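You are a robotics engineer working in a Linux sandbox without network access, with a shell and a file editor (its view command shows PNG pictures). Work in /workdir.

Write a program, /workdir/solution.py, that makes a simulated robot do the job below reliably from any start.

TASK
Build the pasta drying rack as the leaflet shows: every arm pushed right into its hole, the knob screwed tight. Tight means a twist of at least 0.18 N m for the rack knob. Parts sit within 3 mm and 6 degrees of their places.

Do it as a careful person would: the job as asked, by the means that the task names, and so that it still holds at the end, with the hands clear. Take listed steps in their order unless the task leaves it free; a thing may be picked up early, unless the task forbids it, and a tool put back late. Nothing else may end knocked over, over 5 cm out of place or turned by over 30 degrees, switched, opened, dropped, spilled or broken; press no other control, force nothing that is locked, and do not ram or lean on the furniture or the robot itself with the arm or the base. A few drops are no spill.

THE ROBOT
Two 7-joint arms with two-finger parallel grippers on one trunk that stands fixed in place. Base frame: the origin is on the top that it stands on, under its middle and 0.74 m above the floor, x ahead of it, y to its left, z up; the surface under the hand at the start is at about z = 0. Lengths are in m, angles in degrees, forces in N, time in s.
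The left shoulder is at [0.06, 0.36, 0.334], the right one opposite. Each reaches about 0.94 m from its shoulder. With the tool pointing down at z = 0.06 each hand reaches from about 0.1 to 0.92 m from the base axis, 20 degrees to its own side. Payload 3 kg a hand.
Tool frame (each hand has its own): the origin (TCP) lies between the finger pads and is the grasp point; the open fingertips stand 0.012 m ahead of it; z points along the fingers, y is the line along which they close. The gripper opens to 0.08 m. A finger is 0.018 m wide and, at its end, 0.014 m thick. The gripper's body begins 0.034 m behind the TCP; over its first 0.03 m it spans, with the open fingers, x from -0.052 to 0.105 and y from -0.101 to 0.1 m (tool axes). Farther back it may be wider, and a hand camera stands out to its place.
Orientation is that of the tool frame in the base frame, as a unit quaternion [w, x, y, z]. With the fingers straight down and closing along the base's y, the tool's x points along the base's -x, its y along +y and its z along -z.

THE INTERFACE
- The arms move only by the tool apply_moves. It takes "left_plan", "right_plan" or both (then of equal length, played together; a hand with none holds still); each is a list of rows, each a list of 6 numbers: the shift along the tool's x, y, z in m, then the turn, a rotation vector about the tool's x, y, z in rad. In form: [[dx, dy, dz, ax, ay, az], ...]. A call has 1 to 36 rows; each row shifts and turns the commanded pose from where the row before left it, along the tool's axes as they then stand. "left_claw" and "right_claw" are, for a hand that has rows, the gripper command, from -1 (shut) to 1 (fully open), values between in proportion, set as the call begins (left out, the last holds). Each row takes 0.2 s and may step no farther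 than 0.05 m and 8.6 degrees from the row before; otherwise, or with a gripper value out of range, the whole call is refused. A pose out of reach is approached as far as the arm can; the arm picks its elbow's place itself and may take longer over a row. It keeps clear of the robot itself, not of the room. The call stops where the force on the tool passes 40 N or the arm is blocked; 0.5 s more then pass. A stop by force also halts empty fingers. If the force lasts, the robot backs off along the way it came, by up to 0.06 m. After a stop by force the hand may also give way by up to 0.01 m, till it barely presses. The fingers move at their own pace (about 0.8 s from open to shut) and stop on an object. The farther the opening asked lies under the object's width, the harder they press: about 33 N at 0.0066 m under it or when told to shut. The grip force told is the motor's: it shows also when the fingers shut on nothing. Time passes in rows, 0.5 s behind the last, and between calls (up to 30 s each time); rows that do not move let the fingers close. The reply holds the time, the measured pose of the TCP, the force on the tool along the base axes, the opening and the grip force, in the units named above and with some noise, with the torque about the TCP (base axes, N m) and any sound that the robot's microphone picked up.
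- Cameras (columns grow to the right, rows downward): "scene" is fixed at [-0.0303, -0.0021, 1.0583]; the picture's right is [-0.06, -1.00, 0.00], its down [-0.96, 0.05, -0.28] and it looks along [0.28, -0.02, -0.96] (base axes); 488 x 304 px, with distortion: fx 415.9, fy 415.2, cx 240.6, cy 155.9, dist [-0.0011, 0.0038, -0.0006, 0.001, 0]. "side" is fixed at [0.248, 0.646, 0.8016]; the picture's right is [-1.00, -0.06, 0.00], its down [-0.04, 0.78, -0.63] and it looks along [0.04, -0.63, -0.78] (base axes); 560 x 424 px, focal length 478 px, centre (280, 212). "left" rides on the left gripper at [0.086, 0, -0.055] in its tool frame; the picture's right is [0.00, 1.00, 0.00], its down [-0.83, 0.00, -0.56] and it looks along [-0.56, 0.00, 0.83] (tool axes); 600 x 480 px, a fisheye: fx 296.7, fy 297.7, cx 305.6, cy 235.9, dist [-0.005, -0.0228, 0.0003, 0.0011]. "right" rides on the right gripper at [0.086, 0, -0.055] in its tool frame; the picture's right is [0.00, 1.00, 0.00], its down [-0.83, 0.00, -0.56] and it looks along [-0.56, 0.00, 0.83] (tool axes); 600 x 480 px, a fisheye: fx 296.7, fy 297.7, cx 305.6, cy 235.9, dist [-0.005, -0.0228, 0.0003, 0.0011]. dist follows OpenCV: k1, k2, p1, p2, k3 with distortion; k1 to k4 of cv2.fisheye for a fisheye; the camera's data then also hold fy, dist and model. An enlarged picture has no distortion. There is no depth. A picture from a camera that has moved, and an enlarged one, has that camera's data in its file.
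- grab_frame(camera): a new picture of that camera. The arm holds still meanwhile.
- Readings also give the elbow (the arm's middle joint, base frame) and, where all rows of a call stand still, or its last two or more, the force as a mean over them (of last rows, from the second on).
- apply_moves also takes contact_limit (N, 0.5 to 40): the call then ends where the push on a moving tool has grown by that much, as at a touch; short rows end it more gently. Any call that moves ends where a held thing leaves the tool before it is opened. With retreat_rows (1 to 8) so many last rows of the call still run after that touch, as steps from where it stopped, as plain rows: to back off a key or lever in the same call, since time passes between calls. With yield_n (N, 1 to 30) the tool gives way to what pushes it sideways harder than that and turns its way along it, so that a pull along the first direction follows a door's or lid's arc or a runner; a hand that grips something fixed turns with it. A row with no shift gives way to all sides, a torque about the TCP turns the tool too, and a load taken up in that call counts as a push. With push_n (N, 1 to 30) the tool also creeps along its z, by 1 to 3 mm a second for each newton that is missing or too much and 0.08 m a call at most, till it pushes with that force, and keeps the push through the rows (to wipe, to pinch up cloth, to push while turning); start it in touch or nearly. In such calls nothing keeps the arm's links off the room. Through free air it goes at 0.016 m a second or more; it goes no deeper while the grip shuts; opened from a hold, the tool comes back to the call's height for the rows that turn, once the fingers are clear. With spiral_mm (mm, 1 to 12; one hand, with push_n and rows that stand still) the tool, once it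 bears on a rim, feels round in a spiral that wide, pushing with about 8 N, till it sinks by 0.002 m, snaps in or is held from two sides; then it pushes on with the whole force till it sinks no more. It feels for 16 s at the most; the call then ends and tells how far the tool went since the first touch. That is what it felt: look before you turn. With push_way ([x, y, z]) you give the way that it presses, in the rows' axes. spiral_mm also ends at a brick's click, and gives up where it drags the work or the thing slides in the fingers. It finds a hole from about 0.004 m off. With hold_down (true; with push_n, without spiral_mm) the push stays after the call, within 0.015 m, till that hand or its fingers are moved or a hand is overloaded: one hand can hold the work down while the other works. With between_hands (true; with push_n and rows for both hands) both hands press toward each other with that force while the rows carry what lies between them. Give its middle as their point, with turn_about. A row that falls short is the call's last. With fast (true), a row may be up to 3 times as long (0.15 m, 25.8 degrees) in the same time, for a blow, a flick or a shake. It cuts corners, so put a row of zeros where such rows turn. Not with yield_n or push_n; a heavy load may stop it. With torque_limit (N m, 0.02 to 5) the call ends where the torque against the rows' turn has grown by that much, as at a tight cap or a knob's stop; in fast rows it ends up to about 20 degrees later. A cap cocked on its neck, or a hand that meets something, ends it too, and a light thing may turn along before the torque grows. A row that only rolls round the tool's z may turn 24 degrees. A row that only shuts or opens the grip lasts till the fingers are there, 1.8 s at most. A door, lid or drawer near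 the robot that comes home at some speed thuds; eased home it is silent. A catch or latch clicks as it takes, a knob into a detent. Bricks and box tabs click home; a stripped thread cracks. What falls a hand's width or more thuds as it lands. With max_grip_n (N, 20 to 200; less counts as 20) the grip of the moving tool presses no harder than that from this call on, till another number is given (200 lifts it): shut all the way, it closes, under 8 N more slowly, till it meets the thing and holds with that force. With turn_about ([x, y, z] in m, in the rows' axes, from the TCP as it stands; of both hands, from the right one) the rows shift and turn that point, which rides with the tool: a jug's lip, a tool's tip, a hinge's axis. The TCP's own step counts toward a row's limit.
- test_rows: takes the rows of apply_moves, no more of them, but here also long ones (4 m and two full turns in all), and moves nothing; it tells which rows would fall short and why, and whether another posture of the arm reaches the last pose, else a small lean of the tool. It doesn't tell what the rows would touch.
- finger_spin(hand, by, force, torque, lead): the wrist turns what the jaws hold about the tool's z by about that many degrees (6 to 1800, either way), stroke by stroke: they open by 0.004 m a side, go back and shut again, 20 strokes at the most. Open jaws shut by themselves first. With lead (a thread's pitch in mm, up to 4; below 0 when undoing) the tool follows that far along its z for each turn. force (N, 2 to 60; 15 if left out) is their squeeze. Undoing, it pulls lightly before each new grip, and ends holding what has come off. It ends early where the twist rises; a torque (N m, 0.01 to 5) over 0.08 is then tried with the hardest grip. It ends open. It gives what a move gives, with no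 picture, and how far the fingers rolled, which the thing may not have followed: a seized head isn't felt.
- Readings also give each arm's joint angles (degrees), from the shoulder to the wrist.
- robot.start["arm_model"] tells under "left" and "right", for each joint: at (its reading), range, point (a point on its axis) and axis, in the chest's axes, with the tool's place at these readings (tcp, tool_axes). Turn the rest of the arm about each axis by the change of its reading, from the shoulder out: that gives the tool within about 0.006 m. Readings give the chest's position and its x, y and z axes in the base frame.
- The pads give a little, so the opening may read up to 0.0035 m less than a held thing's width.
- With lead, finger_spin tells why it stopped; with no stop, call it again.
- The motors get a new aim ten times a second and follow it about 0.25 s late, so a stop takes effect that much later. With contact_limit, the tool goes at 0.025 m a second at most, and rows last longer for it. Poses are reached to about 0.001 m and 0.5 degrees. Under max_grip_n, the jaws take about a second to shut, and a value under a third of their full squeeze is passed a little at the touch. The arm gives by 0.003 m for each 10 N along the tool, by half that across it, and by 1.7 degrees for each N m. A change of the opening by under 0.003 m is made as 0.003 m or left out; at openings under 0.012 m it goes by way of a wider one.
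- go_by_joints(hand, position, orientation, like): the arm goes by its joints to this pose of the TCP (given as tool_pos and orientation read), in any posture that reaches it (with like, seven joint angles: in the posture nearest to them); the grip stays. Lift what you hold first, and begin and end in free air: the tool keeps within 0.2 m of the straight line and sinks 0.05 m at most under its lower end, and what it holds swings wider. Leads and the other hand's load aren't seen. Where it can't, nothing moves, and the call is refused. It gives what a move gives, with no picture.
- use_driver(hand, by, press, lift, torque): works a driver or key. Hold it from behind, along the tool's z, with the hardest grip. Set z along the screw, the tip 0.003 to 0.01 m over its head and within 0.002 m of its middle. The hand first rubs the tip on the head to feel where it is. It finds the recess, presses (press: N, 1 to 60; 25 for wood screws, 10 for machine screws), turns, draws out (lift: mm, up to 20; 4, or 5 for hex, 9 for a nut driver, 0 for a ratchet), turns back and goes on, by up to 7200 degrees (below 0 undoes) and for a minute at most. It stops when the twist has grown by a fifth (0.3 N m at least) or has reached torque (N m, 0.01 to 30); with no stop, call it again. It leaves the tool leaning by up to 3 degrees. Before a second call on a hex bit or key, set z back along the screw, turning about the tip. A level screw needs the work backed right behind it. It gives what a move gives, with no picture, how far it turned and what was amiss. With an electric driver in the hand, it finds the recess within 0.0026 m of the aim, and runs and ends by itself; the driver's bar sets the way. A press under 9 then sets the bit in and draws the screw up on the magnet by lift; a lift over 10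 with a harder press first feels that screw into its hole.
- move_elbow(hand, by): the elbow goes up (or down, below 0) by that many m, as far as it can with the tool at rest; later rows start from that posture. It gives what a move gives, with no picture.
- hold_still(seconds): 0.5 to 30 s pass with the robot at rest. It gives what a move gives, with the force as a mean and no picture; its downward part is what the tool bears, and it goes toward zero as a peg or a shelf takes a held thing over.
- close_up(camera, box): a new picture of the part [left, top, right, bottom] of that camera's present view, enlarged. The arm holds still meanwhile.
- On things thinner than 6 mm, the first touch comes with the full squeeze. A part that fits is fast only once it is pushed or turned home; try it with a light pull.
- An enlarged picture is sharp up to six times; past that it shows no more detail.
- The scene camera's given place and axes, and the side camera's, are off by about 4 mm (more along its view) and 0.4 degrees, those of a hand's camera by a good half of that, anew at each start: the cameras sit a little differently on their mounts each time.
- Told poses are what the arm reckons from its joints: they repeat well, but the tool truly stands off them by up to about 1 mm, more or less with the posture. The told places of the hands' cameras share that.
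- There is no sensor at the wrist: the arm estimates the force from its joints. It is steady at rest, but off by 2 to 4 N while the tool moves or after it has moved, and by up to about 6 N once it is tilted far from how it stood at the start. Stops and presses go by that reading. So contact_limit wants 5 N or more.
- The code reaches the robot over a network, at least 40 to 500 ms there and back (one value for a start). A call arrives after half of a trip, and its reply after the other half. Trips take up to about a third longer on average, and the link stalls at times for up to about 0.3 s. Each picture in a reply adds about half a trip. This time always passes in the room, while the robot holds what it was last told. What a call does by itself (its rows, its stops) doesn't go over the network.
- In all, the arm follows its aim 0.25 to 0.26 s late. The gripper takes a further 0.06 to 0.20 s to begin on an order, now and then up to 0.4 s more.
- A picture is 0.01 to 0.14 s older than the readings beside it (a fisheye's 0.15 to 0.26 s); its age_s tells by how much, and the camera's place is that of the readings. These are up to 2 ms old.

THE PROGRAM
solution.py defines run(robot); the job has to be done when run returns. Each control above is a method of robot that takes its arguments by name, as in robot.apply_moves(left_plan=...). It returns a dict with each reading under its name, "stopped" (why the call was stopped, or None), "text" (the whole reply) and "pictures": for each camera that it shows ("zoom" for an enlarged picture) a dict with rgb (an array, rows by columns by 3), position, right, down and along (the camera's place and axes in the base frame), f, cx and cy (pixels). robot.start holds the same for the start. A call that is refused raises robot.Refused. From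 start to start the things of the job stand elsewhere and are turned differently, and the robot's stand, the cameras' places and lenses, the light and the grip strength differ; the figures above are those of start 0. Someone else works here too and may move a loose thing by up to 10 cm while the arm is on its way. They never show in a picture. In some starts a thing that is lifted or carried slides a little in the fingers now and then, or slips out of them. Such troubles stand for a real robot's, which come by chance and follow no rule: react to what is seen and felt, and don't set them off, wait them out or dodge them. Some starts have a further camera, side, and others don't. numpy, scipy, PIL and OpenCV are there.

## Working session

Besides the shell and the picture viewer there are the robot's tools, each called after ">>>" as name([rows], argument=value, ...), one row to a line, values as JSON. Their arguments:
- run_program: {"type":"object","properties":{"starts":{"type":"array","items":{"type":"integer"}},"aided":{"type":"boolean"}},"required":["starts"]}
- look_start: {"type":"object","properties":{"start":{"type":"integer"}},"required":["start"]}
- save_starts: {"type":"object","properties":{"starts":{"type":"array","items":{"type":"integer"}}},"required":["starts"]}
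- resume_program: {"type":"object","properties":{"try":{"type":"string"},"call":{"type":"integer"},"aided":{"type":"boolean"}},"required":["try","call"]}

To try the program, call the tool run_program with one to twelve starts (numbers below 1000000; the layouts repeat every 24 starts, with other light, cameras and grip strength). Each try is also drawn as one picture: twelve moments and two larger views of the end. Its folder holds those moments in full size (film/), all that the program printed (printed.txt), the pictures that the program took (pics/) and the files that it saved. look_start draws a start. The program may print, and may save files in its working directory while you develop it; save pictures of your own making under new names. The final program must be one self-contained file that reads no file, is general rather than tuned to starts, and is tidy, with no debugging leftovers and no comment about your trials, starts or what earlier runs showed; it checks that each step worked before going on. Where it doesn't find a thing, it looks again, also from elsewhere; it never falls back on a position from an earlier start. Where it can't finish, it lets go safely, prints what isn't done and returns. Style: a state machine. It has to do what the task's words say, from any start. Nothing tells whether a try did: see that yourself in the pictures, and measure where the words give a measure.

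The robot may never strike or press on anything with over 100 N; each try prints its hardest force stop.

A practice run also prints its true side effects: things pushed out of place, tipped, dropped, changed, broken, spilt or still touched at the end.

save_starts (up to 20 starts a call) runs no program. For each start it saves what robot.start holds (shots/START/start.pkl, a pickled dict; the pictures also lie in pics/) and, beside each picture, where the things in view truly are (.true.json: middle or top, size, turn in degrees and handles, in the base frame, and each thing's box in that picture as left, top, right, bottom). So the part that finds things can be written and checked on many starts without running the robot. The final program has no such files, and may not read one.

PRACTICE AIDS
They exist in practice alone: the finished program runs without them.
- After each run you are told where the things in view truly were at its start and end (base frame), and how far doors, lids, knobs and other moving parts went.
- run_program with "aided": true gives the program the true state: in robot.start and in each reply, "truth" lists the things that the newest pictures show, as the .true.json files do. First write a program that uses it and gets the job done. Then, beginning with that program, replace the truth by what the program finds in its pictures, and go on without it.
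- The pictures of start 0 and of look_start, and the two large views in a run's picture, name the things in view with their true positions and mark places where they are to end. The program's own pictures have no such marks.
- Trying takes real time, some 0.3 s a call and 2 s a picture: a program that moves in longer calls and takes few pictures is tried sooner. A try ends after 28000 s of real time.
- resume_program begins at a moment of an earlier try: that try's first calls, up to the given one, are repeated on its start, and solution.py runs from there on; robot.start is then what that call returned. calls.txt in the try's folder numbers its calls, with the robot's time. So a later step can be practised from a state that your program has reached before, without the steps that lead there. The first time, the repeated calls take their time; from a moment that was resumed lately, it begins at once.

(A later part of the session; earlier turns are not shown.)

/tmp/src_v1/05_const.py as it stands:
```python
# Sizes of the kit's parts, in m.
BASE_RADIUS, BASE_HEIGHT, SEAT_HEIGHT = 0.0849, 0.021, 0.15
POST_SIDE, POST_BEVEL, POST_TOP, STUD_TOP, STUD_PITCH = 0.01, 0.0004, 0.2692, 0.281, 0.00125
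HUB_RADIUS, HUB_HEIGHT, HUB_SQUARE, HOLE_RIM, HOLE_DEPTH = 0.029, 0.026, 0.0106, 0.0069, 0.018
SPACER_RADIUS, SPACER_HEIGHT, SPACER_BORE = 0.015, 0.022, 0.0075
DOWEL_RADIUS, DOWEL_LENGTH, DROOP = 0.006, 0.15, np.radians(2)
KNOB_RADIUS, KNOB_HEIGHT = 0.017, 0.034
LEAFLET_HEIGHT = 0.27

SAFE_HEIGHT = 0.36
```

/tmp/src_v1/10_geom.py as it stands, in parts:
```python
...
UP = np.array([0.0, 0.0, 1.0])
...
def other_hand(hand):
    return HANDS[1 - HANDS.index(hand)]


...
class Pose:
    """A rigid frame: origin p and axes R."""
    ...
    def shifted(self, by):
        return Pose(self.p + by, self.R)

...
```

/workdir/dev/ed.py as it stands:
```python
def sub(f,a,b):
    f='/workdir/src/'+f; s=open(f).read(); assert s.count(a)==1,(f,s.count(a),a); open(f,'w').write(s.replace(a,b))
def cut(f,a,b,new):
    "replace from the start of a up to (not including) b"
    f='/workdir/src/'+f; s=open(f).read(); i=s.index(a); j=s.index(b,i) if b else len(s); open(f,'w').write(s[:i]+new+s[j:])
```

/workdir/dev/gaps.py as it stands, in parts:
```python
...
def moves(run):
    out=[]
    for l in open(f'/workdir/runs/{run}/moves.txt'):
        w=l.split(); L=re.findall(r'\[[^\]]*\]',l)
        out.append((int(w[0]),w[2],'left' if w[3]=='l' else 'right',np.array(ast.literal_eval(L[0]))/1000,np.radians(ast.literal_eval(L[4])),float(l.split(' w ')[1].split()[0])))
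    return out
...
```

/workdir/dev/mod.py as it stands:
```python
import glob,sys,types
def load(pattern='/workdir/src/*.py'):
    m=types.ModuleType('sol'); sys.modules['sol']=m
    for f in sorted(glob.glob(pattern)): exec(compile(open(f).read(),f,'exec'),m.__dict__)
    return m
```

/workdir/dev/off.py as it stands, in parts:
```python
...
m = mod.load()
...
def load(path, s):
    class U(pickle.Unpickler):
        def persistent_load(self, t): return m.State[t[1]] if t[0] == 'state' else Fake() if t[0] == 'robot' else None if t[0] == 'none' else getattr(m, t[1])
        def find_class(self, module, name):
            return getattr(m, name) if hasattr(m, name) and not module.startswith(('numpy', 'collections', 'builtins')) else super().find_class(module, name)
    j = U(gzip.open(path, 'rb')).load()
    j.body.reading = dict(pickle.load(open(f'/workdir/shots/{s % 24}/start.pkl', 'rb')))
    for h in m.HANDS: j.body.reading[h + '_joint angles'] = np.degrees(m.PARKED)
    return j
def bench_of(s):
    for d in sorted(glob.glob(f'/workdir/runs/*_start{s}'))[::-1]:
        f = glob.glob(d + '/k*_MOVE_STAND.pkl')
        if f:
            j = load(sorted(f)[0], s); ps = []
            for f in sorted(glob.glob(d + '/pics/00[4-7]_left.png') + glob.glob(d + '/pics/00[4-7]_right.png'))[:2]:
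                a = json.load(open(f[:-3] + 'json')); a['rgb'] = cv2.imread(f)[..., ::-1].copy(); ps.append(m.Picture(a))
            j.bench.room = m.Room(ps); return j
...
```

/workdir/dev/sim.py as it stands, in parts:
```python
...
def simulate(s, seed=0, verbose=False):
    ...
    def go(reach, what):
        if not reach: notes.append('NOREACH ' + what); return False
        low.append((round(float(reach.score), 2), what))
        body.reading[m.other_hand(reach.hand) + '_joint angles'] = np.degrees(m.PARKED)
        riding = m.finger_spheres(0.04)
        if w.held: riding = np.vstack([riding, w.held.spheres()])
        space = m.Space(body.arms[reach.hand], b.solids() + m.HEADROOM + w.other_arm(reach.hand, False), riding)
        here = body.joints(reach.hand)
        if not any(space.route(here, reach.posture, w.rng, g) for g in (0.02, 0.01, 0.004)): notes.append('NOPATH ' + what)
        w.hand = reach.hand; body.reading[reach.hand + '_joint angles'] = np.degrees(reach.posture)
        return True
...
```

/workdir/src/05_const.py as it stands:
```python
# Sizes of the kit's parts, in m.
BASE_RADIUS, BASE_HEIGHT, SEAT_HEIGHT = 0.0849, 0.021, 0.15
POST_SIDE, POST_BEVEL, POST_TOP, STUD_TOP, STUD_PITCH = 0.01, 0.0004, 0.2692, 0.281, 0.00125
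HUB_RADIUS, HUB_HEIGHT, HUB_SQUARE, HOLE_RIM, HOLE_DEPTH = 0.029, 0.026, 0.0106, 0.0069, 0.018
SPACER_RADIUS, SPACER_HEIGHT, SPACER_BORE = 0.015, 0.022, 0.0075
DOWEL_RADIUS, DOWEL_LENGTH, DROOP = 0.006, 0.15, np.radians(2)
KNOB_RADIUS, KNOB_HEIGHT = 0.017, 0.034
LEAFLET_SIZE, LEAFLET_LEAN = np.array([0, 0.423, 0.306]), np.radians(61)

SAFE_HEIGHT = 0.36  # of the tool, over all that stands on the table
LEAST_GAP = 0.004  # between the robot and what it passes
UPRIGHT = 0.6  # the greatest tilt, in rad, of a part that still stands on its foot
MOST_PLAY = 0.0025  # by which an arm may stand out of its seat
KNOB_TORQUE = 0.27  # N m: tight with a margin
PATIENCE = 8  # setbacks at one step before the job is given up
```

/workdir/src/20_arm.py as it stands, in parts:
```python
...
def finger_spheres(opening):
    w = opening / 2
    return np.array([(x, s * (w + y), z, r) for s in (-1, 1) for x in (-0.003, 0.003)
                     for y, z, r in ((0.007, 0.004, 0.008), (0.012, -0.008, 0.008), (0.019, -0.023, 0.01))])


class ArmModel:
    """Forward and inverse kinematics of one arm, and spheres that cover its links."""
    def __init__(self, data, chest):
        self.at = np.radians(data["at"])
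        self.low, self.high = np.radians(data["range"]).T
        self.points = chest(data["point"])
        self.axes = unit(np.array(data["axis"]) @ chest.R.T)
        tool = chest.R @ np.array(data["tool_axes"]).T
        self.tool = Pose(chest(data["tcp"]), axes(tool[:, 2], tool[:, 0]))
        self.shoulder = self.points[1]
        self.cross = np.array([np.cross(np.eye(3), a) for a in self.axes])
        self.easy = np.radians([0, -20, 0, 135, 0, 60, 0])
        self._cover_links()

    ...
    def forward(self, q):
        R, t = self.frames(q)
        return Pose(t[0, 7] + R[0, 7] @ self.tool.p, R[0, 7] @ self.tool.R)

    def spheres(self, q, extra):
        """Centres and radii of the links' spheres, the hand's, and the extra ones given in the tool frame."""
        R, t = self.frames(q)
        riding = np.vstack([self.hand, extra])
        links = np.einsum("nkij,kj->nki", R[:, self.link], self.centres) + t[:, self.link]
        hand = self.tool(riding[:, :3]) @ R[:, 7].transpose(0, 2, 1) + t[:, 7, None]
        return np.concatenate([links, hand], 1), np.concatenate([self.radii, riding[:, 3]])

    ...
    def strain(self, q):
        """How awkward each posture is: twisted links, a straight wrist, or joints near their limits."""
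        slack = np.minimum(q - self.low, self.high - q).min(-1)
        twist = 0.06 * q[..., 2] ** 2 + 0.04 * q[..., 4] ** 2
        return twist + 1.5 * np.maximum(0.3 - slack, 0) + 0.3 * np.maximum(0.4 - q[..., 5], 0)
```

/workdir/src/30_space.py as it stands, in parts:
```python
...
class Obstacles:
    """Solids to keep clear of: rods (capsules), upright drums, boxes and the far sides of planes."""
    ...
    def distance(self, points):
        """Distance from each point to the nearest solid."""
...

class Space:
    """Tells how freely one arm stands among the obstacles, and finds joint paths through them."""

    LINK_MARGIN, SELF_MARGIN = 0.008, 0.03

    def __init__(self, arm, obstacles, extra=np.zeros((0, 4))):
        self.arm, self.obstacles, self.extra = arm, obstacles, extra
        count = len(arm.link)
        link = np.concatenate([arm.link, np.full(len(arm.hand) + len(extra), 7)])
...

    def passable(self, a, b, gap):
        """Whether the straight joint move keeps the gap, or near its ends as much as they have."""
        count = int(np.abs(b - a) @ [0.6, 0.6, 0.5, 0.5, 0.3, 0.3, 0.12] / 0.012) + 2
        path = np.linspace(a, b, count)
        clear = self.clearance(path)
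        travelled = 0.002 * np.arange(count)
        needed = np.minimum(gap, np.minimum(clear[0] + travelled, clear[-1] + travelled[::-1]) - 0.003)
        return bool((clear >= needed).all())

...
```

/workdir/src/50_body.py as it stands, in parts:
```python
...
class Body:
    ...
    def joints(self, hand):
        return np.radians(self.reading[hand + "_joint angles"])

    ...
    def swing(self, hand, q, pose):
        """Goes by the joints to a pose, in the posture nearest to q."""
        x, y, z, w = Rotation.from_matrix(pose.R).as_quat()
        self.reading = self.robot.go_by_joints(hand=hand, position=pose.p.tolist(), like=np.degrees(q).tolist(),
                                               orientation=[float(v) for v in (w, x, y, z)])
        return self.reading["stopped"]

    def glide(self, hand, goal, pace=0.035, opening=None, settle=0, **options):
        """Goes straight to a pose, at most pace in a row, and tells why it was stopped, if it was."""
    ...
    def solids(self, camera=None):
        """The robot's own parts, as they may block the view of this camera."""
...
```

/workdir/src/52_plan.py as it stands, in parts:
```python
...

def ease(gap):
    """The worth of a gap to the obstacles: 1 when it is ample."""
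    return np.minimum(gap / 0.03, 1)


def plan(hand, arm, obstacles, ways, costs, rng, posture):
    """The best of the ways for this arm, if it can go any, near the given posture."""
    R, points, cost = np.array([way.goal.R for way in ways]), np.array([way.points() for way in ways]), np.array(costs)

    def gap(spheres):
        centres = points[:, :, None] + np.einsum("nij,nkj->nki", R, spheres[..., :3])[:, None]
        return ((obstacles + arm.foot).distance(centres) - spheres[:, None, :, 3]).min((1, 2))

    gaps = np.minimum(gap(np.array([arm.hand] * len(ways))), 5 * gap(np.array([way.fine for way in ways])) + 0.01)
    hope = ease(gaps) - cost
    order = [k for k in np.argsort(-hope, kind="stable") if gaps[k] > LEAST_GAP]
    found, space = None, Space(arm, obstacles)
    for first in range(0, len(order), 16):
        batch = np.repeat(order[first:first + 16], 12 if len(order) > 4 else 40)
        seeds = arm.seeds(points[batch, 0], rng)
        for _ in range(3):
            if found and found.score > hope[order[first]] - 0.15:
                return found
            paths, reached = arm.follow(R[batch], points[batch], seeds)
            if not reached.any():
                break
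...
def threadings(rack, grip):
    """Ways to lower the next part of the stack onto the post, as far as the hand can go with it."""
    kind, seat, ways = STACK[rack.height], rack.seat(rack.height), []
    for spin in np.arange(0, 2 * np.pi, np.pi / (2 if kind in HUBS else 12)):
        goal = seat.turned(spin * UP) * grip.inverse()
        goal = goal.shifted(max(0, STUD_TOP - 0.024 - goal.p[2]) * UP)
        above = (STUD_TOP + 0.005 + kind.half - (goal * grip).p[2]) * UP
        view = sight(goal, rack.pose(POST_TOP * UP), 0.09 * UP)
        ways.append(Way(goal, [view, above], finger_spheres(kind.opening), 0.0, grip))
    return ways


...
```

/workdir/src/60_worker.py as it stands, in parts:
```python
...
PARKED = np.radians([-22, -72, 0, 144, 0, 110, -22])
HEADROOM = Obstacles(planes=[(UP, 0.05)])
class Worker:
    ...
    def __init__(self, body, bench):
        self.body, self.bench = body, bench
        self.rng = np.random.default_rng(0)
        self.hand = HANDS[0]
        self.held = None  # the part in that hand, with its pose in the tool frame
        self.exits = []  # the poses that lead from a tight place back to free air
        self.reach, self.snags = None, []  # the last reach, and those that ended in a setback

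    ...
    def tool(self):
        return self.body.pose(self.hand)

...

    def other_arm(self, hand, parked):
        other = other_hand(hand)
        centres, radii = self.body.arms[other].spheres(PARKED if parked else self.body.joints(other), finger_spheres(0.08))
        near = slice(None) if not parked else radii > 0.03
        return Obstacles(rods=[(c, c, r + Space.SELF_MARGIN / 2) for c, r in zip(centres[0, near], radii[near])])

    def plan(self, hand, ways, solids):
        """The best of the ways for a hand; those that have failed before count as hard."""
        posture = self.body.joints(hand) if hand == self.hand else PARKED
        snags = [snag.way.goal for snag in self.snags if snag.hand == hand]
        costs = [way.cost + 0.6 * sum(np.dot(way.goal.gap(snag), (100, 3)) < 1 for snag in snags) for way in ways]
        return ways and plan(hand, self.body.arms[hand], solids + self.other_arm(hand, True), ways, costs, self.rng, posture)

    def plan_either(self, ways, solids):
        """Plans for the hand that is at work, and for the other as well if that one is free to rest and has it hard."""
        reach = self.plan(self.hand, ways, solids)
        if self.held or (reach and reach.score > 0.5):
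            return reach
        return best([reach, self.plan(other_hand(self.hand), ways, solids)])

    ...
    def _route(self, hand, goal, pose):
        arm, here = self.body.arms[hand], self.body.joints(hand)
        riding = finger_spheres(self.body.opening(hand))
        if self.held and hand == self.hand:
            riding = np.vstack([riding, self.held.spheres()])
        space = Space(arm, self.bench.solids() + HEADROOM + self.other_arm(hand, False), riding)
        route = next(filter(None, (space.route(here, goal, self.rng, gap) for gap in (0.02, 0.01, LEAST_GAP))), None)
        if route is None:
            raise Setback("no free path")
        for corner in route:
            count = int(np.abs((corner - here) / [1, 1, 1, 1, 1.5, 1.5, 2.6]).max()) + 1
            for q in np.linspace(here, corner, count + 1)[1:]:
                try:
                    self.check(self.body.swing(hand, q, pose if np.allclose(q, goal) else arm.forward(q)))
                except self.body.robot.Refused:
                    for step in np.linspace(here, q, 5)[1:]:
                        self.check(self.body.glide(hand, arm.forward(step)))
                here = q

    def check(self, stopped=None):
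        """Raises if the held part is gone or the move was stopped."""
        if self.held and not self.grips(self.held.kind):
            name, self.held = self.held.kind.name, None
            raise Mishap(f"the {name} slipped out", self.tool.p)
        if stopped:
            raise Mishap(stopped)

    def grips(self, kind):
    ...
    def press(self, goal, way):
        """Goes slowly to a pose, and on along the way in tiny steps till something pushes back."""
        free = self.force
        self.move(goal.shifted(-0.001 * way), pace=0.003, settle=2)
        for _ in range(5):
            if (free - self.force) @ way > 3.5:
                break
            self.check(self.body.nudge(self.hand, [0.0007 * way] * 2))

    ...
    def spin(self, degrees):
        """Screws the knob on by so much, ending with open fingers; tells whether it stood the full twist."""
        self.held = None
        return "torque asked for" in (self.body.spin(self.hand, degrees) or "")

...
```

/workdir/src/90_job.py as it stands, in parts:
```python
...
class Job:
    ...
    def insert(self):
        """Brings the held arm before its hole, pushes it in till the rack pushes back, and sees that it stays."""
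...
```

```bash
cd /workdir; cp -r src /tmp/src_before_guard; ./py - <<'P'
from ed import *
sub('05_const.py','MOST_PLAY = 0.0025','MOST_PLAY = 0.003')
sub('20_arm.py','''        self.low, self.high = np.radians(data["range"]).T
''','''        self.low, self.high = np.radians(data["range"]).T
        self.low[5] = 0.05  # the wrist never bends the other way
''')
cut('30_space.py','class Space:','    def passable','''def guarded(gap):
    """What a gap between two parts of the robot counts for: it stalls when they come within about 0.03 m."""
    return np.interp(gap, (0, 0.022, 0.032, 0.045, 1), (-0.018, LEAST_GAP, 0.005, 0.03, 1))


class Space:
    """Tells how freely one arm stands among the obstacles and the other arm, and finds joint paths through them."""

    LINK_MARGIN = 0.008

    def __init__(self, arm, obstacles, other, extra=np.zeros((0, 4))):
        self.arm, self.obstacles, self.other, self.extra = arm, obstacles, other, extra
        count = len(arm.link)
        link = np.concatenate([arm.link, np.full(len(arm.hand) + len(extra), 7)])
        self.moving = link > 1
        self.margin = np.where(np.arange(len(link)) < count, self.LINK_MARGIN, 0.0)
        self.pairs = np.nonzero(((link[:, None] >= 5) & (link[None] <= 2))
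                                | ((link[:, None] == 7) & (link[None] <= 4)))

    def clearance(self, q):
        """Least gap of each posture to the obstacles and to the robot itself."""
        centres, radii = self.arm.spheres(q, self.extra)
        outer = self.obstacles.distance(centres[:, self.moving]) - (radii + self.margin)[self.moving]
        other = self.other.distance(centres[:, self.moving]) - radii[self.moving]
        a, b = self.pairs
        own = np.linalg.norm(centres[:, a] - centres[:, b], axis=2) - radii[a] - radii[b]
        return np.minimum(outer.min(1), guarded(np.minimum(other.min(1), own.min(1))))

''')
cut('52_plan.py','def ease(gap):','    hope = ','''def ease(gap):
    """The worth of a gap to the obstacles: 1 when it is ample, and below 0 when it is a last resort."""
    return np.interp(gap, (LEAST_GAP, 0.008, 0.03), (-0.6, 0.27, 1))


def plan(hand, space, ways, costs, rng, posture):
    """The best of the ways for the arm of this space, if it can go any, near the given posture."""
    R, points, cost = np.array([way.goal.R for way in ways]), np.array([way.points() for way in ways]), np.array(costs)

    def gap(solids, spheres):
        centres = points[:, :, None] + np.einsum("nij,nkj->nki", R, spheres[..., :3])[:, None]
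        return (solids.distance(centres) - spheres[:, None, :, 3]).min((1, 2))

    arm = space.arm
    body, fine = np.array([arm.hand] * len(ways)), np.array([way.fine for way in ways])
    gaps = np.min([gap(space.obstacles, body), 5 * gap(space.obstacles, fine) + 0.01,
                   guarded(gap(space.other + arm.foot, np.hstack([body, fine])))], axis=0)
''')
sub('52_plan.py','    found, space = None, Space(arm, obstacles)\n','    found = None\n')
sub('52_plan.py','STUD_TOP - 0.024 - goal.p[2]','STUD_TOP - 0.03 - goal.p[2]')
cut('60_worker.py','    def other_arm(','    def plan_either','''    def other_arm(self, hand, parked):
        other = other_hand(hand)
        centres, radii = self.body.arms[other].spheres(PARKED if parked else self.body.joints(other), finger_spheres(0.08))
        near = slice(None) if not parked else radii > 0.03
        return Obstacles(rods=[(c, c, r) for c, r in zip(centres[0, near], radii[near])])

    def plan(self, hand, ways, solids):
        """The best of the ways for a hand; those that have failed before count as hard."""
        posture = self.body.joints(hand) if hand == self.hand else PARKED
        snags = [snag.way.goal for snag in self.snags if snag.hand == hand]
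        costs = [way.cost + 0.6 * sum(np.dot(way.goal.gap(snag), (100, 3)) < 1 for snag in snags) for way in ways]
        space = Space(self.body.arms[hand], solids, self.other_arm(hand, True))
        return ways and plan(hand, space, ways, costs, self.rng, posture)

''')
sub('60_worker.py','Space(arm, self.bench.solids() + HEADROOM + self.other_arm(hand, False), riding)','Space(arm, self.bench.solids() + HEADROOM, self.other_arm(hand, False), riding)')
sub('60_worker.py','''        self.held = None
        return "torque asked for" in (self.body.spin(self.hand, degrees) or "")
''','''        stopped = self.body.spin(self.hand, degrees)
        self.held, self.exits = None, [self.tool.shifted(0.07 * UP)]
        return "torque asked for" in (stopped or "")
''')
sub('60_worker.py','goal.shifted(-0.001 * way)','goal.shifted(-0.0005 * way)')
P
cat dev/ed.py | head -30; grep -n "SELF_MARGIN" src/*.py dev/*.py; grep -h -B3 -A3 REFUSED runs/040_start*/log.txt | cut -c1-330 | head -60
```

```text
def sub(f,a,b):
    f='/workdir/src/'+f; s=open(f).read(); assert s.count(a)==1,(f,s.count(a),a); open(f,'w').write(s.replace(a,b))
def cut(f,a,b,new):
    "replace from the start of a up to (not including) b"
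    f='/workdir/src/'+f; s=open(f).read(); i=s.index(a); j=s.index(b,i) if b else len(s); open(f,'w').write(s[:i]+new+s[j:])
   85   64.7 c45   at right 0.95 [326.0, -124.5, 390.0] dq 2.0
   99   71.2 c48   at right 0.98 [100.0, -109.9, 390.7] dq 2.0
  119   77.4 c51   at right 0.71 [135.5, 65.4, 390.0] dq 2.0
  142   84.1 c53 REFUSED go_by_joints it found no way there; nothing moved
  148   94.9 c60   at left 0.47 [150.1, 220.2, 389.9] dq 0.0
  172  102.0 c63   at left 0.95 [289.5, 169.7, 390.1] dq 1.0
  187  109.4 c66   at left 0.93 [480.2, -19.6, 390.3] dq 2.0
--
 1551  908.0 c618   shut 0.0327
 1558  910.0 c620   fit grip q0.67 s0.93 p[247.0, -512.9, 100.1] d[0.3, 1.1, -0.3] [0.1, 0.0, -0.0] yaw0.0 
 1558  910.0 c620 PICK -> SCREW 
 1560  910.0 c620 REFUSED go_by_joints it found no way there; nothing moved
 1577  917.3 c624 REFUSED go_by_joints it found no way there; nothing moved
 1589  921.4 c628 REFUSED go_by_joints it found no way there; nothing moved
 1599  926.3 c634 SETBACK screw the arm fell short
 1599  926.3 c634 RECOVER -> SCREW 
 1601  926.3 c634 REFUSED go_by_joints it found no way there; nothing moved
 1613  931.8 c638 REFUSED go_by_joints it found no way there; nothing moved
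 1621  935.5 c642 REFUSED go_by_joints it found no way there; nothing moved
 1632  940.4 c648 SETBACK screw the arm fell short
 1632  940.4 c648 RECOVER -> CHOOSE 
 1632  940.4 c648 CHOOSE -> SET_DOWN 
 1634  940.4 c648 REFUSED go_by_joints it found no way there; nothing moved
 1646  945.7 c652 REFUSED go_by_joints it found no way there; nothing moved
 1659  951.0 c658 SETBACK set_down the arm fell short
 1659  951.0 c658 RECOVER -> SCREW 
 1663  951.0 c658 REFUSED go_by_joints it found no way there; nothing moved
 1684  960.4 c665   at right 0.88 [352.6, -177.2, 359.1] dq 2.0
 1688  960.4 c667   fit stand q0.77 s0.40 p[352.7, -177.3, 0.1] d[-0.1, 0.1, 0.2] [0.0, -0.0, 0.0] yaw11.9 
 1691  960.4 c668   fit grip q0.74 s0.93 p[352.3, -177.5, 351.2] d[-0.5, -0.2, 0.2] [0.0, 0.2, -0.0] yaw86.9 
--
  738  501.6 c286   fit on_post q0.61 s0.79 p[334.3, -50.1, 188.6] d[-0.1, 0.4, 1.3] [0.1, -0.5, 0.0] yaw-29.6 
  738  501.6 c286 THREAD -> CHOOSE 
  740  501.6 c286 CHOOSE -> PICK white hub [247.6, 332.6, 17.5] right THREAD None score 0.56 q[31.0, 57.0, 51.0, 93.0, -48.0, 47.0, -112.0]
  753  519.4 c290 REFUSED go_by_joints it found no way there; nothing moved
  762  535.2 c298   at right 0.56 [253.8, 319.5, 100.0] dq 1.0
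  763  535.2 c299   fit pick q0.88 s0.99 p[249.2, 330.1, 21.5] d[1.2, -1.8, 4.4] [-8.8, -4.1, -0.0] yaw0.0 
  766  539.1 c301   feel left 0.3 F [-0.4, -0.2, -0.4] off [0.1, -0.3, -0.3]
--
  901  627.6 c357   shut 0.0105
  906  629.7 c359   fit grip q0.87 s0.91 p[388.2, 219.6, 98.9] d[0.0, 0.4, -0.2] [-0.0, 0.4, -0.1] yaw0.8 
  906  629.7 c359 PICK -> INSERT 
  915  636.4 c361 REFUSED go_by_joints it found no way there; nothing moved
  928  647.0 c367   at left 0.47 [275.3, -158.3, 345.5] dq 1.0
  930  647.0 c368   fit hub q0.70 s0.90 p[333.6, -50.2, 212.8] d[-1.0, 0.1, 1.9] [-1.7, -1.6, -0.3] yaw-29.9 
  934  649.4 c370   fit grip q0.77 s0.93 p[332.6, -157.4, 253.1] d[-0.7, 0.5, -1.0] [0.0, -0.7, -0.3] yaw-94.2 
--
 1129  777.2 c469   fit on_post q0.70 s0.88 p[347.8, -131.9, 235.9] d[-0.5, -1.0, 1.0] [0.0, -0.3, 0.0] yaw23.3 
 1129  777.2 c469 THREAD -> CHOOSE 
 1130  777.2 c469 CHOOSE -> PICK red hub [250.4, 244.1, 19.0] right THREAD None score 0.89 q[40.0, 39.0, 35.0, 108.0, -31.0, 43.0, -28.0]
 1135  782.0 c470 REFUSED go_by_joints it found no way there; nothing moved
 1151  801.6 c481   at right 0.89 [250.0, 243.6, 102.9] dq 0.0
 1153  801.6 c482   fit pick q0.92 s1.00 p[250.6, 244.9, 21.2] d[0.2, 0.9, 2.2] [-0.6, 0.1, 0.0] yaw0.0 
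 1155  805.5 c484   feel left -0.1 F [1.2, -0.6, 1.2] off [0.8, 0.2, 0.1]
--
 1144  730.9 c505   fit on_post q0.75 s0.86 p[287.3, -112.4, 235.9] d[-0.6, 1.1, 0.8] [-0.6, -0.3, -0.0] yaw-22.6 
 1144  730.9 c505 THREAD -> CHOOSE 
 1146  730.9 c505 CHOOSE -> PICK red hub [199.2, 139.9, 19.0] right THREAD None score 0.76 q[73.0, 21.0, 2.0, 128.0, -4.0, 37.0, -12.0]
 1148  734.2 c506 REFUSED go_by_joints it found no way there; nothing moved
 1165  750.3 c516   at right 0.76 [198.9, 148.7, 101.3] dq 3.0
```

```bash
cd /workdir; ./py - <<'P'
from ed import *
sub('20_arm.py','''        return twist + 1.5 * np.maximum(0.3 - slack, 0) + 0.3 * np.maximum(0.4 - q[..., 5], 0)''','''        return twist + 1.5 * np.maximum(0.3 - slack, 0)''')
sub('20_arm.py','twisted links, a straight wrist, or joints near their limits','twisted links, or joints near their limits')
cut('60_worker.py','''            for q in np.linspace(here, corner, count + 1)[1:]:''','    def check(','''            for q in np.linspace(here, corner, count + 1)[1:]:
                self._swing(hand, here, q, pose if np.allclose(q, goal) else arm.forward(q))
                here = q

    def _swing(self, hand, start, end, pose, halvings=2):
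        """Goes by the joints; what the robot refuses is tried in halves, and at last in a straight line."""
        try:
            self.check(self.body.swing(hand, end, pose))
        except self.body.robot.Refused:
            if not halvings:
                return self.check(self.body.glide(hand, pose))
            middle = (start + end) / 2
            self._swing(hand, start, middle, self.body.arms[hand].forward(middle), halvings - 1)
            self._swing(hand, middle, end, pose, halvings - 1)

''')
P
sed -i 's/b.solids() + m.HEADROOM + w.other_arm(reach.hand, False), riding/b.solids() + m.HEADROOM, w.other_arm(reach.hand, False), riding/' dev/sim.py
cat > /tmp/ref.py <<'P'
import sys; sys.path.insert(0,'/workdir/dev')
from gaps import *
j=bench_of(3)
for d in sorted(glob.glob('/workdir/runs/040_start*')):
    run=d.split('/')[-1]; log=open(d+'/log.txt').read(); ns=[int(x) for x in re.findall(r' c(\d+) REFUSED',log)]
    M=moves(run)
    for n in ns[:2]:
        k=[i for i,r in enumerate(M) if r[0]>n][0]; h=M[k][2]; prev=[r for r in M[:k] if r[2]==h][-1]; oq=[r for r in M[:k] if r[2]!=h][-1][4]
        print(run,n,h)
        for r in [prev]+M[k:k+5]: print('    ',r[1],(r[3]*1000).round(),np.degrees(r[4]).round(),[round(g*1000) for g,t in gaps(j,h,r[4],r[5],oq)])
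P
dev/build.sh; ./py /tmp/ref.py
```

```text
040_start24 53 right
     go_by [ 320. -188.  548.] [ 30. -37.   1. 121.   2. 103.   4.] [180, 375, 208]
     apply [ 315. -260.  576.] [ 27. -45.  -2. 122.  -3. 104.   2.] [177, 428, 208]
     apply [ 291. -326.  597.] [ 23. -53.  -4. 123.  -9. 106.   2.] [171, 452, 208]
     apply [ 251. -380.  615.] [ 21. -61.  -5. 124. -15. 110.   2.] [162, 452, 208]
     apply [ 201. -415.  627.] [ 17. -69.  -3. 125. -20. 114.   2.] [151, 452, 208]
     go_by [ 195. -414.  497.] [-21. -72.  -0. 144.  -0. 110. -22.] [131, 299, 144]
040_start26 620 right
     apply [ 248. -513.  108.] [-98.  10.  66. 154. 156. -23.  80.] [61, 486, 208]
     apply [ 329. -560.  121.] [-85.   4.  61. 154. 136. -10.  82.] [95, 500, 208]
     apply [ 429. -553.  162.] [-110.    6.   89.  146.  142.   -4.   47.] [111, 474, 208]
     apply [ 514. -488.  217.] [-110.   18.  100.  140.  130.   -7.   33.] [151, 475, 208]
     apply [ 553. -384.  273.] [-92.  43. 102. 132. 119. -27.  14.] [172, 491, 208]
     apply [ 539. -284.  315.] [-81.  32.  95. 119. 163. -33. -46.] [165, 504, 208]
040_start26 624 right
     apply [ 553. -384.  273.] [-92.  43. 102. 132. 119. -27.  14.] [172, 491, 208]
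     apply [ 539. -284.  315.] [-81.  32.  95. 119. 163. -33. -46.] [165, 504, 208]
     apply [ 535. -280.  316.] [-81.  32.  96. 120. 163. -33. -46.] [165, 503, 208]
     apply [ 532. -277.  317.] [-82.  32.  97. 120. 163. -33. -47.] [165, 502, 208]
     apply [ 527. -276.  318.] [-83.  32.  99. 121. 162. -33. -47.] [165, 501, 208]
     apply [ 524. -274.  318.] [-84.  31. 100. 122. 162. -33. -47.] [165, 501, 208]
040_start29 290 right
     go_by [ 195. -414.  498.] [-22. -72.  -0. 144.  -0. 110. -22.] [136, 298, 143]
     apply [ 243. -341.  537.] [-12. -77.   1. 145.  14.  96. -27.] [141, 337, 193]
     apply [ 255. -269.  598.] [ -4. -82.   3. 146.  28.  80. -34.] [138, 377, 188]
     apply [ 232. -214.  667.] [  4. -88.   6. 148.  43.  65. -42.] [133, 404, 178]
     apply [ 187. -188.  732.] [ 11. -92.   9. 149.  57.  49. -50.] [131, 387, 167]
     go_by [386. -47. 598.] [ 13. -42.  21. 130.  25.  53. -73.] [178, 298, 152]
040_start29 361 left
     go_by [389.  33. 336.] [  6. -13.  42. 128.  -6.  70. -84.] [182, 255, 204]
     apply [366. -21. 330.] [  12.   -6.   43.  122.   -9.   72. -111.] [193, 211, 208]
     apply [340. -73. 336.] [  16.   -1.   44.  117.   -9.   72. -139.] [203, 166, 204]
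     apply [ 307. -121.  360.] [  18.    1.   46.  112.   -6.   72. -170.] [212, 122, 192]
     apply [ 274. -158.  405.] [  20.    0.   48.  107.   -1.   73. -202.] [221, 79, 176]
     go_by [ 276. -159.  346.] [ -11.   15.   84.  113.  -16.   66. -191.] [211, 99, 203]
040_start30 470 left
     go_by [390.  24. 612.] [ 54. -27.  -8. 112.   2.  71.  85.] [213, 271, 206]
     apply [382.  75. 663.] [ 52. -34.  -9. 112.   3.  72.  82.] [212, 314, 208]
     apply [363. 129. 710.] [ 52. -42. -10. 113.   2.  73.  80.] [212, 365, 208]
     apply [338. 182. 751.] [ 51. -50. -11. 112.   0.  75.  78.] [212, 419, 208]
     apply [302. 232. 781.] [ 49. -58. -10. 113.  -1.  75.  76.] [210, 459, 208]
     go_by [282. 340. 631.] [  8. -64.  -4. 128.   4.  93.  23.] [181, 438, 208]
040_start32 506 left
     go_by [315.   8. 596.] [ 40. -35.  10. 121.   6.  69.  -9.] [197, 234, 141]
     apply [302.  46. 646.] [ 38. -42.   9. 120.   6.  71.  -6.] [197, 259, 136]
     apply [282.  84. 688.] [ 37. -49.   8. 121.   6.  71.  -2.] [197, 289, 126]
     apply [252. 124. 726.] [ 35. -57.   7. 121.   6.  72.   1.] [197, 322, 122]
     apply [217. 160. 756.] [ 33. -64.   7. 120.   6.  73.   5.] [197, 351, 125]
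     go_by [195. 415. 497.] [-22. -72.  -0. 144.  -0. 110. -22.] [134, 298, 143]
040_start35 699 left
     go_by [294.  99. 844.] [  40.  -39.   11.   96.  -20.   76. -172.] [230, 317, 95]
     apply [249. 256. 917.] [  40.  -52.    2.   94.  -19.   77. -170.] [226, 455, 180]
     apply [211. 436. 933.] [  41.  -66.  -10.   94.  -16.   77. -168.] [225, 455, 208]
     apply [199. 613. 890.] [  42.  -76.  -24.   92.  -14.   78. -166.] [222, 456, 208]
     apply [218. 765. 788.] [  46.  -86.  -38.   91.  -13.   78. -162.] [220, 457, 208]
     go_by [156. 492. 729.] [ 17. -83. -14. 117. -14.  96. -88.] [187, 452, 208]
```

```bash
cd /workdir; ./py - <<'P'
s=open('/workdir/dev/off.py').read()
s=s.replace("""    for h in m.HANDS: j.body.reading[h + '_joint angles'] = np.degrees(m.PARKED)
""","""    st = j.body.reading; chest = m.Pose(st['chest position'], np.array(st['chest axes']).T)
    j.body.arms = {h: m.ArmModel(st['arm_model'][h], chest) for h in m.HANDS}
    for h in m.HANDS: j.body.reading[h + '_joint angles'] = np.degrees(m.PARKED)
""")
s=s.replace("""    for d in sorted(glob.glob(f'/workdir/runs/*_start{s}'))[::-1]:""","""    for d in sorted(d for d in glob.glob('/workdir/runs/*_start*') if d.split('start')[1].isdigit() and int(d.split('start')[1]) % 24 == s % 24)[::-1]:""")
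open('/workdir/dev/off.py','w').write(s)
P
(./py dev/sim.py 0 0 1 2 3 4 5 6 7 8 9 10 > /tmp/simA.txt 2>&1 &) ; timeout 570 ./py dev/sim.py 0 11 12 13 14 15 16 17 18 19 20 21 22 > /tmp/simB.txt 2>&1; cat /tmp/simA.txt /tmp/simB.txt | cut -c1-420
```

```text
0 OK 87s stage gre[0.03,0.1,]r>[ 0.5  -0.55]; stage spa[,0.21,-0.2,]l>[0.46 0.56]; stage red[0.2,,0.24]r>[ 0.5  -0.47]; stage kno[,0.2,,-0.41]r>[ 0.43 -0.55] | low [(-1.5, 'take gre[0.03,0.1,]r'), (-0.37, 'take kno[,0.2,,-0.41]r'), (-0.01, 'take whi[0.2,,0.33]r')]
1 OK 55s stage spa[,0.32,-0.13]l>[0.5  0.48]; stage red[0.21,0.36]r>[ 0.5  -0.47]; stage kno[,0.25,-0.36]l>[0.51 0.4 ] | low [(0.11, 'take whi[0.07,0.21]r'), (0.22, 'take red[0.21,0.36]r'), (0.42, 'ins(0, 1)')]
2 OK 66s stand [ 0.341 -0.16 ]->[ 0.352 -0.177]; stage kno[,0.25,-0.51]r>[ 0.45 -0.59]; stage arm[,0.37,-0.32]r>[ 0.54 -0.66] | low [(0.12, 'take red[0.05,0.18]r'), (0.3, 'ins(4, 2)'), (0.31, 'take kno[,0.25,-0.51]r')]
3 OK 61s stage spa[,0.43,-0.07]r>[ 0.51 -0.36]; stage whi[0.19,0.4,]r>[ 0.53 -0.26]; stage kno[,0.25,-0.31]l>[0.48 0.52]; stage arm[,0.39,-0.16]r>[ 0.53 -0.44] | low [(-1.16, 'take whi[0.19,0.4,]r'), (-0.46, 'take red[0.06,0.21]r'), (0.23, 'take arm[,0.39,-0.12]r')]
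4 OK 82s stand [ 0.295 -0.133]->[ 0.336 -0.108]; stage spa[,0.35,-0.28]r>[ 0.42 -0.64]; stage kno[,0.22,-0.54]r>[ 0.46 -0.6 ] | low [(-0.14, 'take arm[,0.39,-0.32]l'), (0.0, 'take whi[0.09,0.21]r'), (0.14, 'ins(2, 2)')]
5 OK 64s stage spa[,0.22,-0.23]l>[0.5  0.47]; stage kno[,0.24,-0.41]r>[ 0.48 -0.53] | low [(0.05, 'take kno[,0.24,-0.41]r'), (0.19, 'take spa[,0.26,-0.35]l'), (0.28, 'take arm[,0.38,-0.38]r')]
6 OK 62s stage spa[,0.32,-0.3,]l>[0.51 0.36]; stage spa[,0.22,-0.31]l>[0.51 0.4 ] | low [(-0.28, 'take arm[,0.38,-0.38]r'), (0.31, 'take kno[,0.28,-0.53]r'), (0.37, 'ins(2, 2)')]
7 OK 67s stand [ 0.242 -0.108]->[ 0.304 -0.097]; stage spa[,0.29,-0.26]l>[0.5  0.48]; stage kno[,0.22,-0.51]r>[ 0.5  -0.48] | low [(-0.39, 'take red[0.11,0.05]r'), (0.03, 'ins(2, 2)'), (0.24, 'ins(4, 2)')]
11 OK 52s stand [ 0.243 -0.101]->[ 0.288 -0.127]; stage spa[,0.41,-0.21]r>[ 0.46 -0.56]; stage spa[,0.22,-0.3,]l>[0.51 0.35]; stage kno[,0.25,-0.46]r>[ 0.51 -0.48] | low [(0.09, 'take kno[,0.25,-0.46]r'), (0.11, 'ins(0, 3)'), (0.11, 'ins(2, 3)')]
12 OK 96s stage spa[,0.26,-0.17]l>[0.5  0.47]; stage kno[,0.26,-0.41]r>[ 0.48 -0.53] | low [(0.02, 'take kno[,0.26,-0.41]r'), (0.15, 'take red[0.04,0.13]r'), (0.3, 'take spa[,0.24,-0.34]l')]
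13 OK 79s stand [ 0.221 -0.141]->[ 0.384 -0.177]; stage spa[,0.22,-0.29]l>[0.51 0.37]; stage spa[,0.22,-0.36]l>[0.51 0.32]; stage kno[,0.25,-0.51]r>[ 0.43 -0.61]; stage arm[,0.39,-0.41]r>[ 0.58 -0.54] | low [(-0.16, 'take arm[,0.39,-0.41]r'), (0.17, 'take spa[,0.22,-0.36]l'), (0.27, 'take arm[,0.39,-0.45]r')]
14 OK 68s stand [ 0.247 -0.269]->[ 0.4   -0.245]; stage arm[,0.4,,-0.47]r>[ 0.58 -0.63]; stage arm[,0.4,,-0.51]r>[0.59 0.17] | low [(0.14, 'take arm[,0.4,,-0.47]r'), (0.15, 'take arm[,0.4,,-0.51]r'), (0.29, 'ins(4, 3)')]
15 OK 60s stand [ 0.254 -0.13 ]->[ 0.272 -0.113]; stage spa[,0.25,-0.32]l>[0.46 0.56]; stage red[0.25,0.08]l>[0.51 0.37]; stage kno[,0.24,-0.54]r>[ 0.42 -0.64] | low [(-0.28, 'take spa[,0.27,-0.37]r'), (0.22, 'ins(2, 3)'), (0.23, 'ins(0, 2)')]
16 OK 61s stand [ 0.293 -0.105]->[ 0.352 -0.113]; stage spa[,0.44,-0.27]l>[0.46 0.56]; stage kno[,0.22,-0.51]r>[ 0.43 -0.61]; stage arm[,0.37,-0.36]r>[ 0.54 -0.61] | low [(0.04, 'take spa[,0.24,-0.42]l'), (0.32, 'take kno[,0.22,-0.51]r'), (0.36, 'take red[0.08,0.17]r')]
17 OK 66s stand [0.281 0.076]->[0.304 0.077]; stage red[0.1,0.2]r>[ 0.53 -0.35]; stage kno[,0.27,-0.33]l>[0.48 0.53] | low [(-0.16, 'take whi[0.25,0.43]l'), (0.19, 'ins(2, 1)'), (0.43, 'take arm[,0.39,-0.21]r')]
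18 OK 64s stage whi[0.12,0.17]r>[ 0.51 -0.36]; stage spa[,0.24,-0.26]l>[0.5  0.47]; stage kno[,0.25,-0.38]l>[0.5  0.52] | low [(0.08, 'take whi[0.12,0.17]r'), (0.15, 'ins(2, 1)'), (0.16, 'ins(0, 2)')]
```

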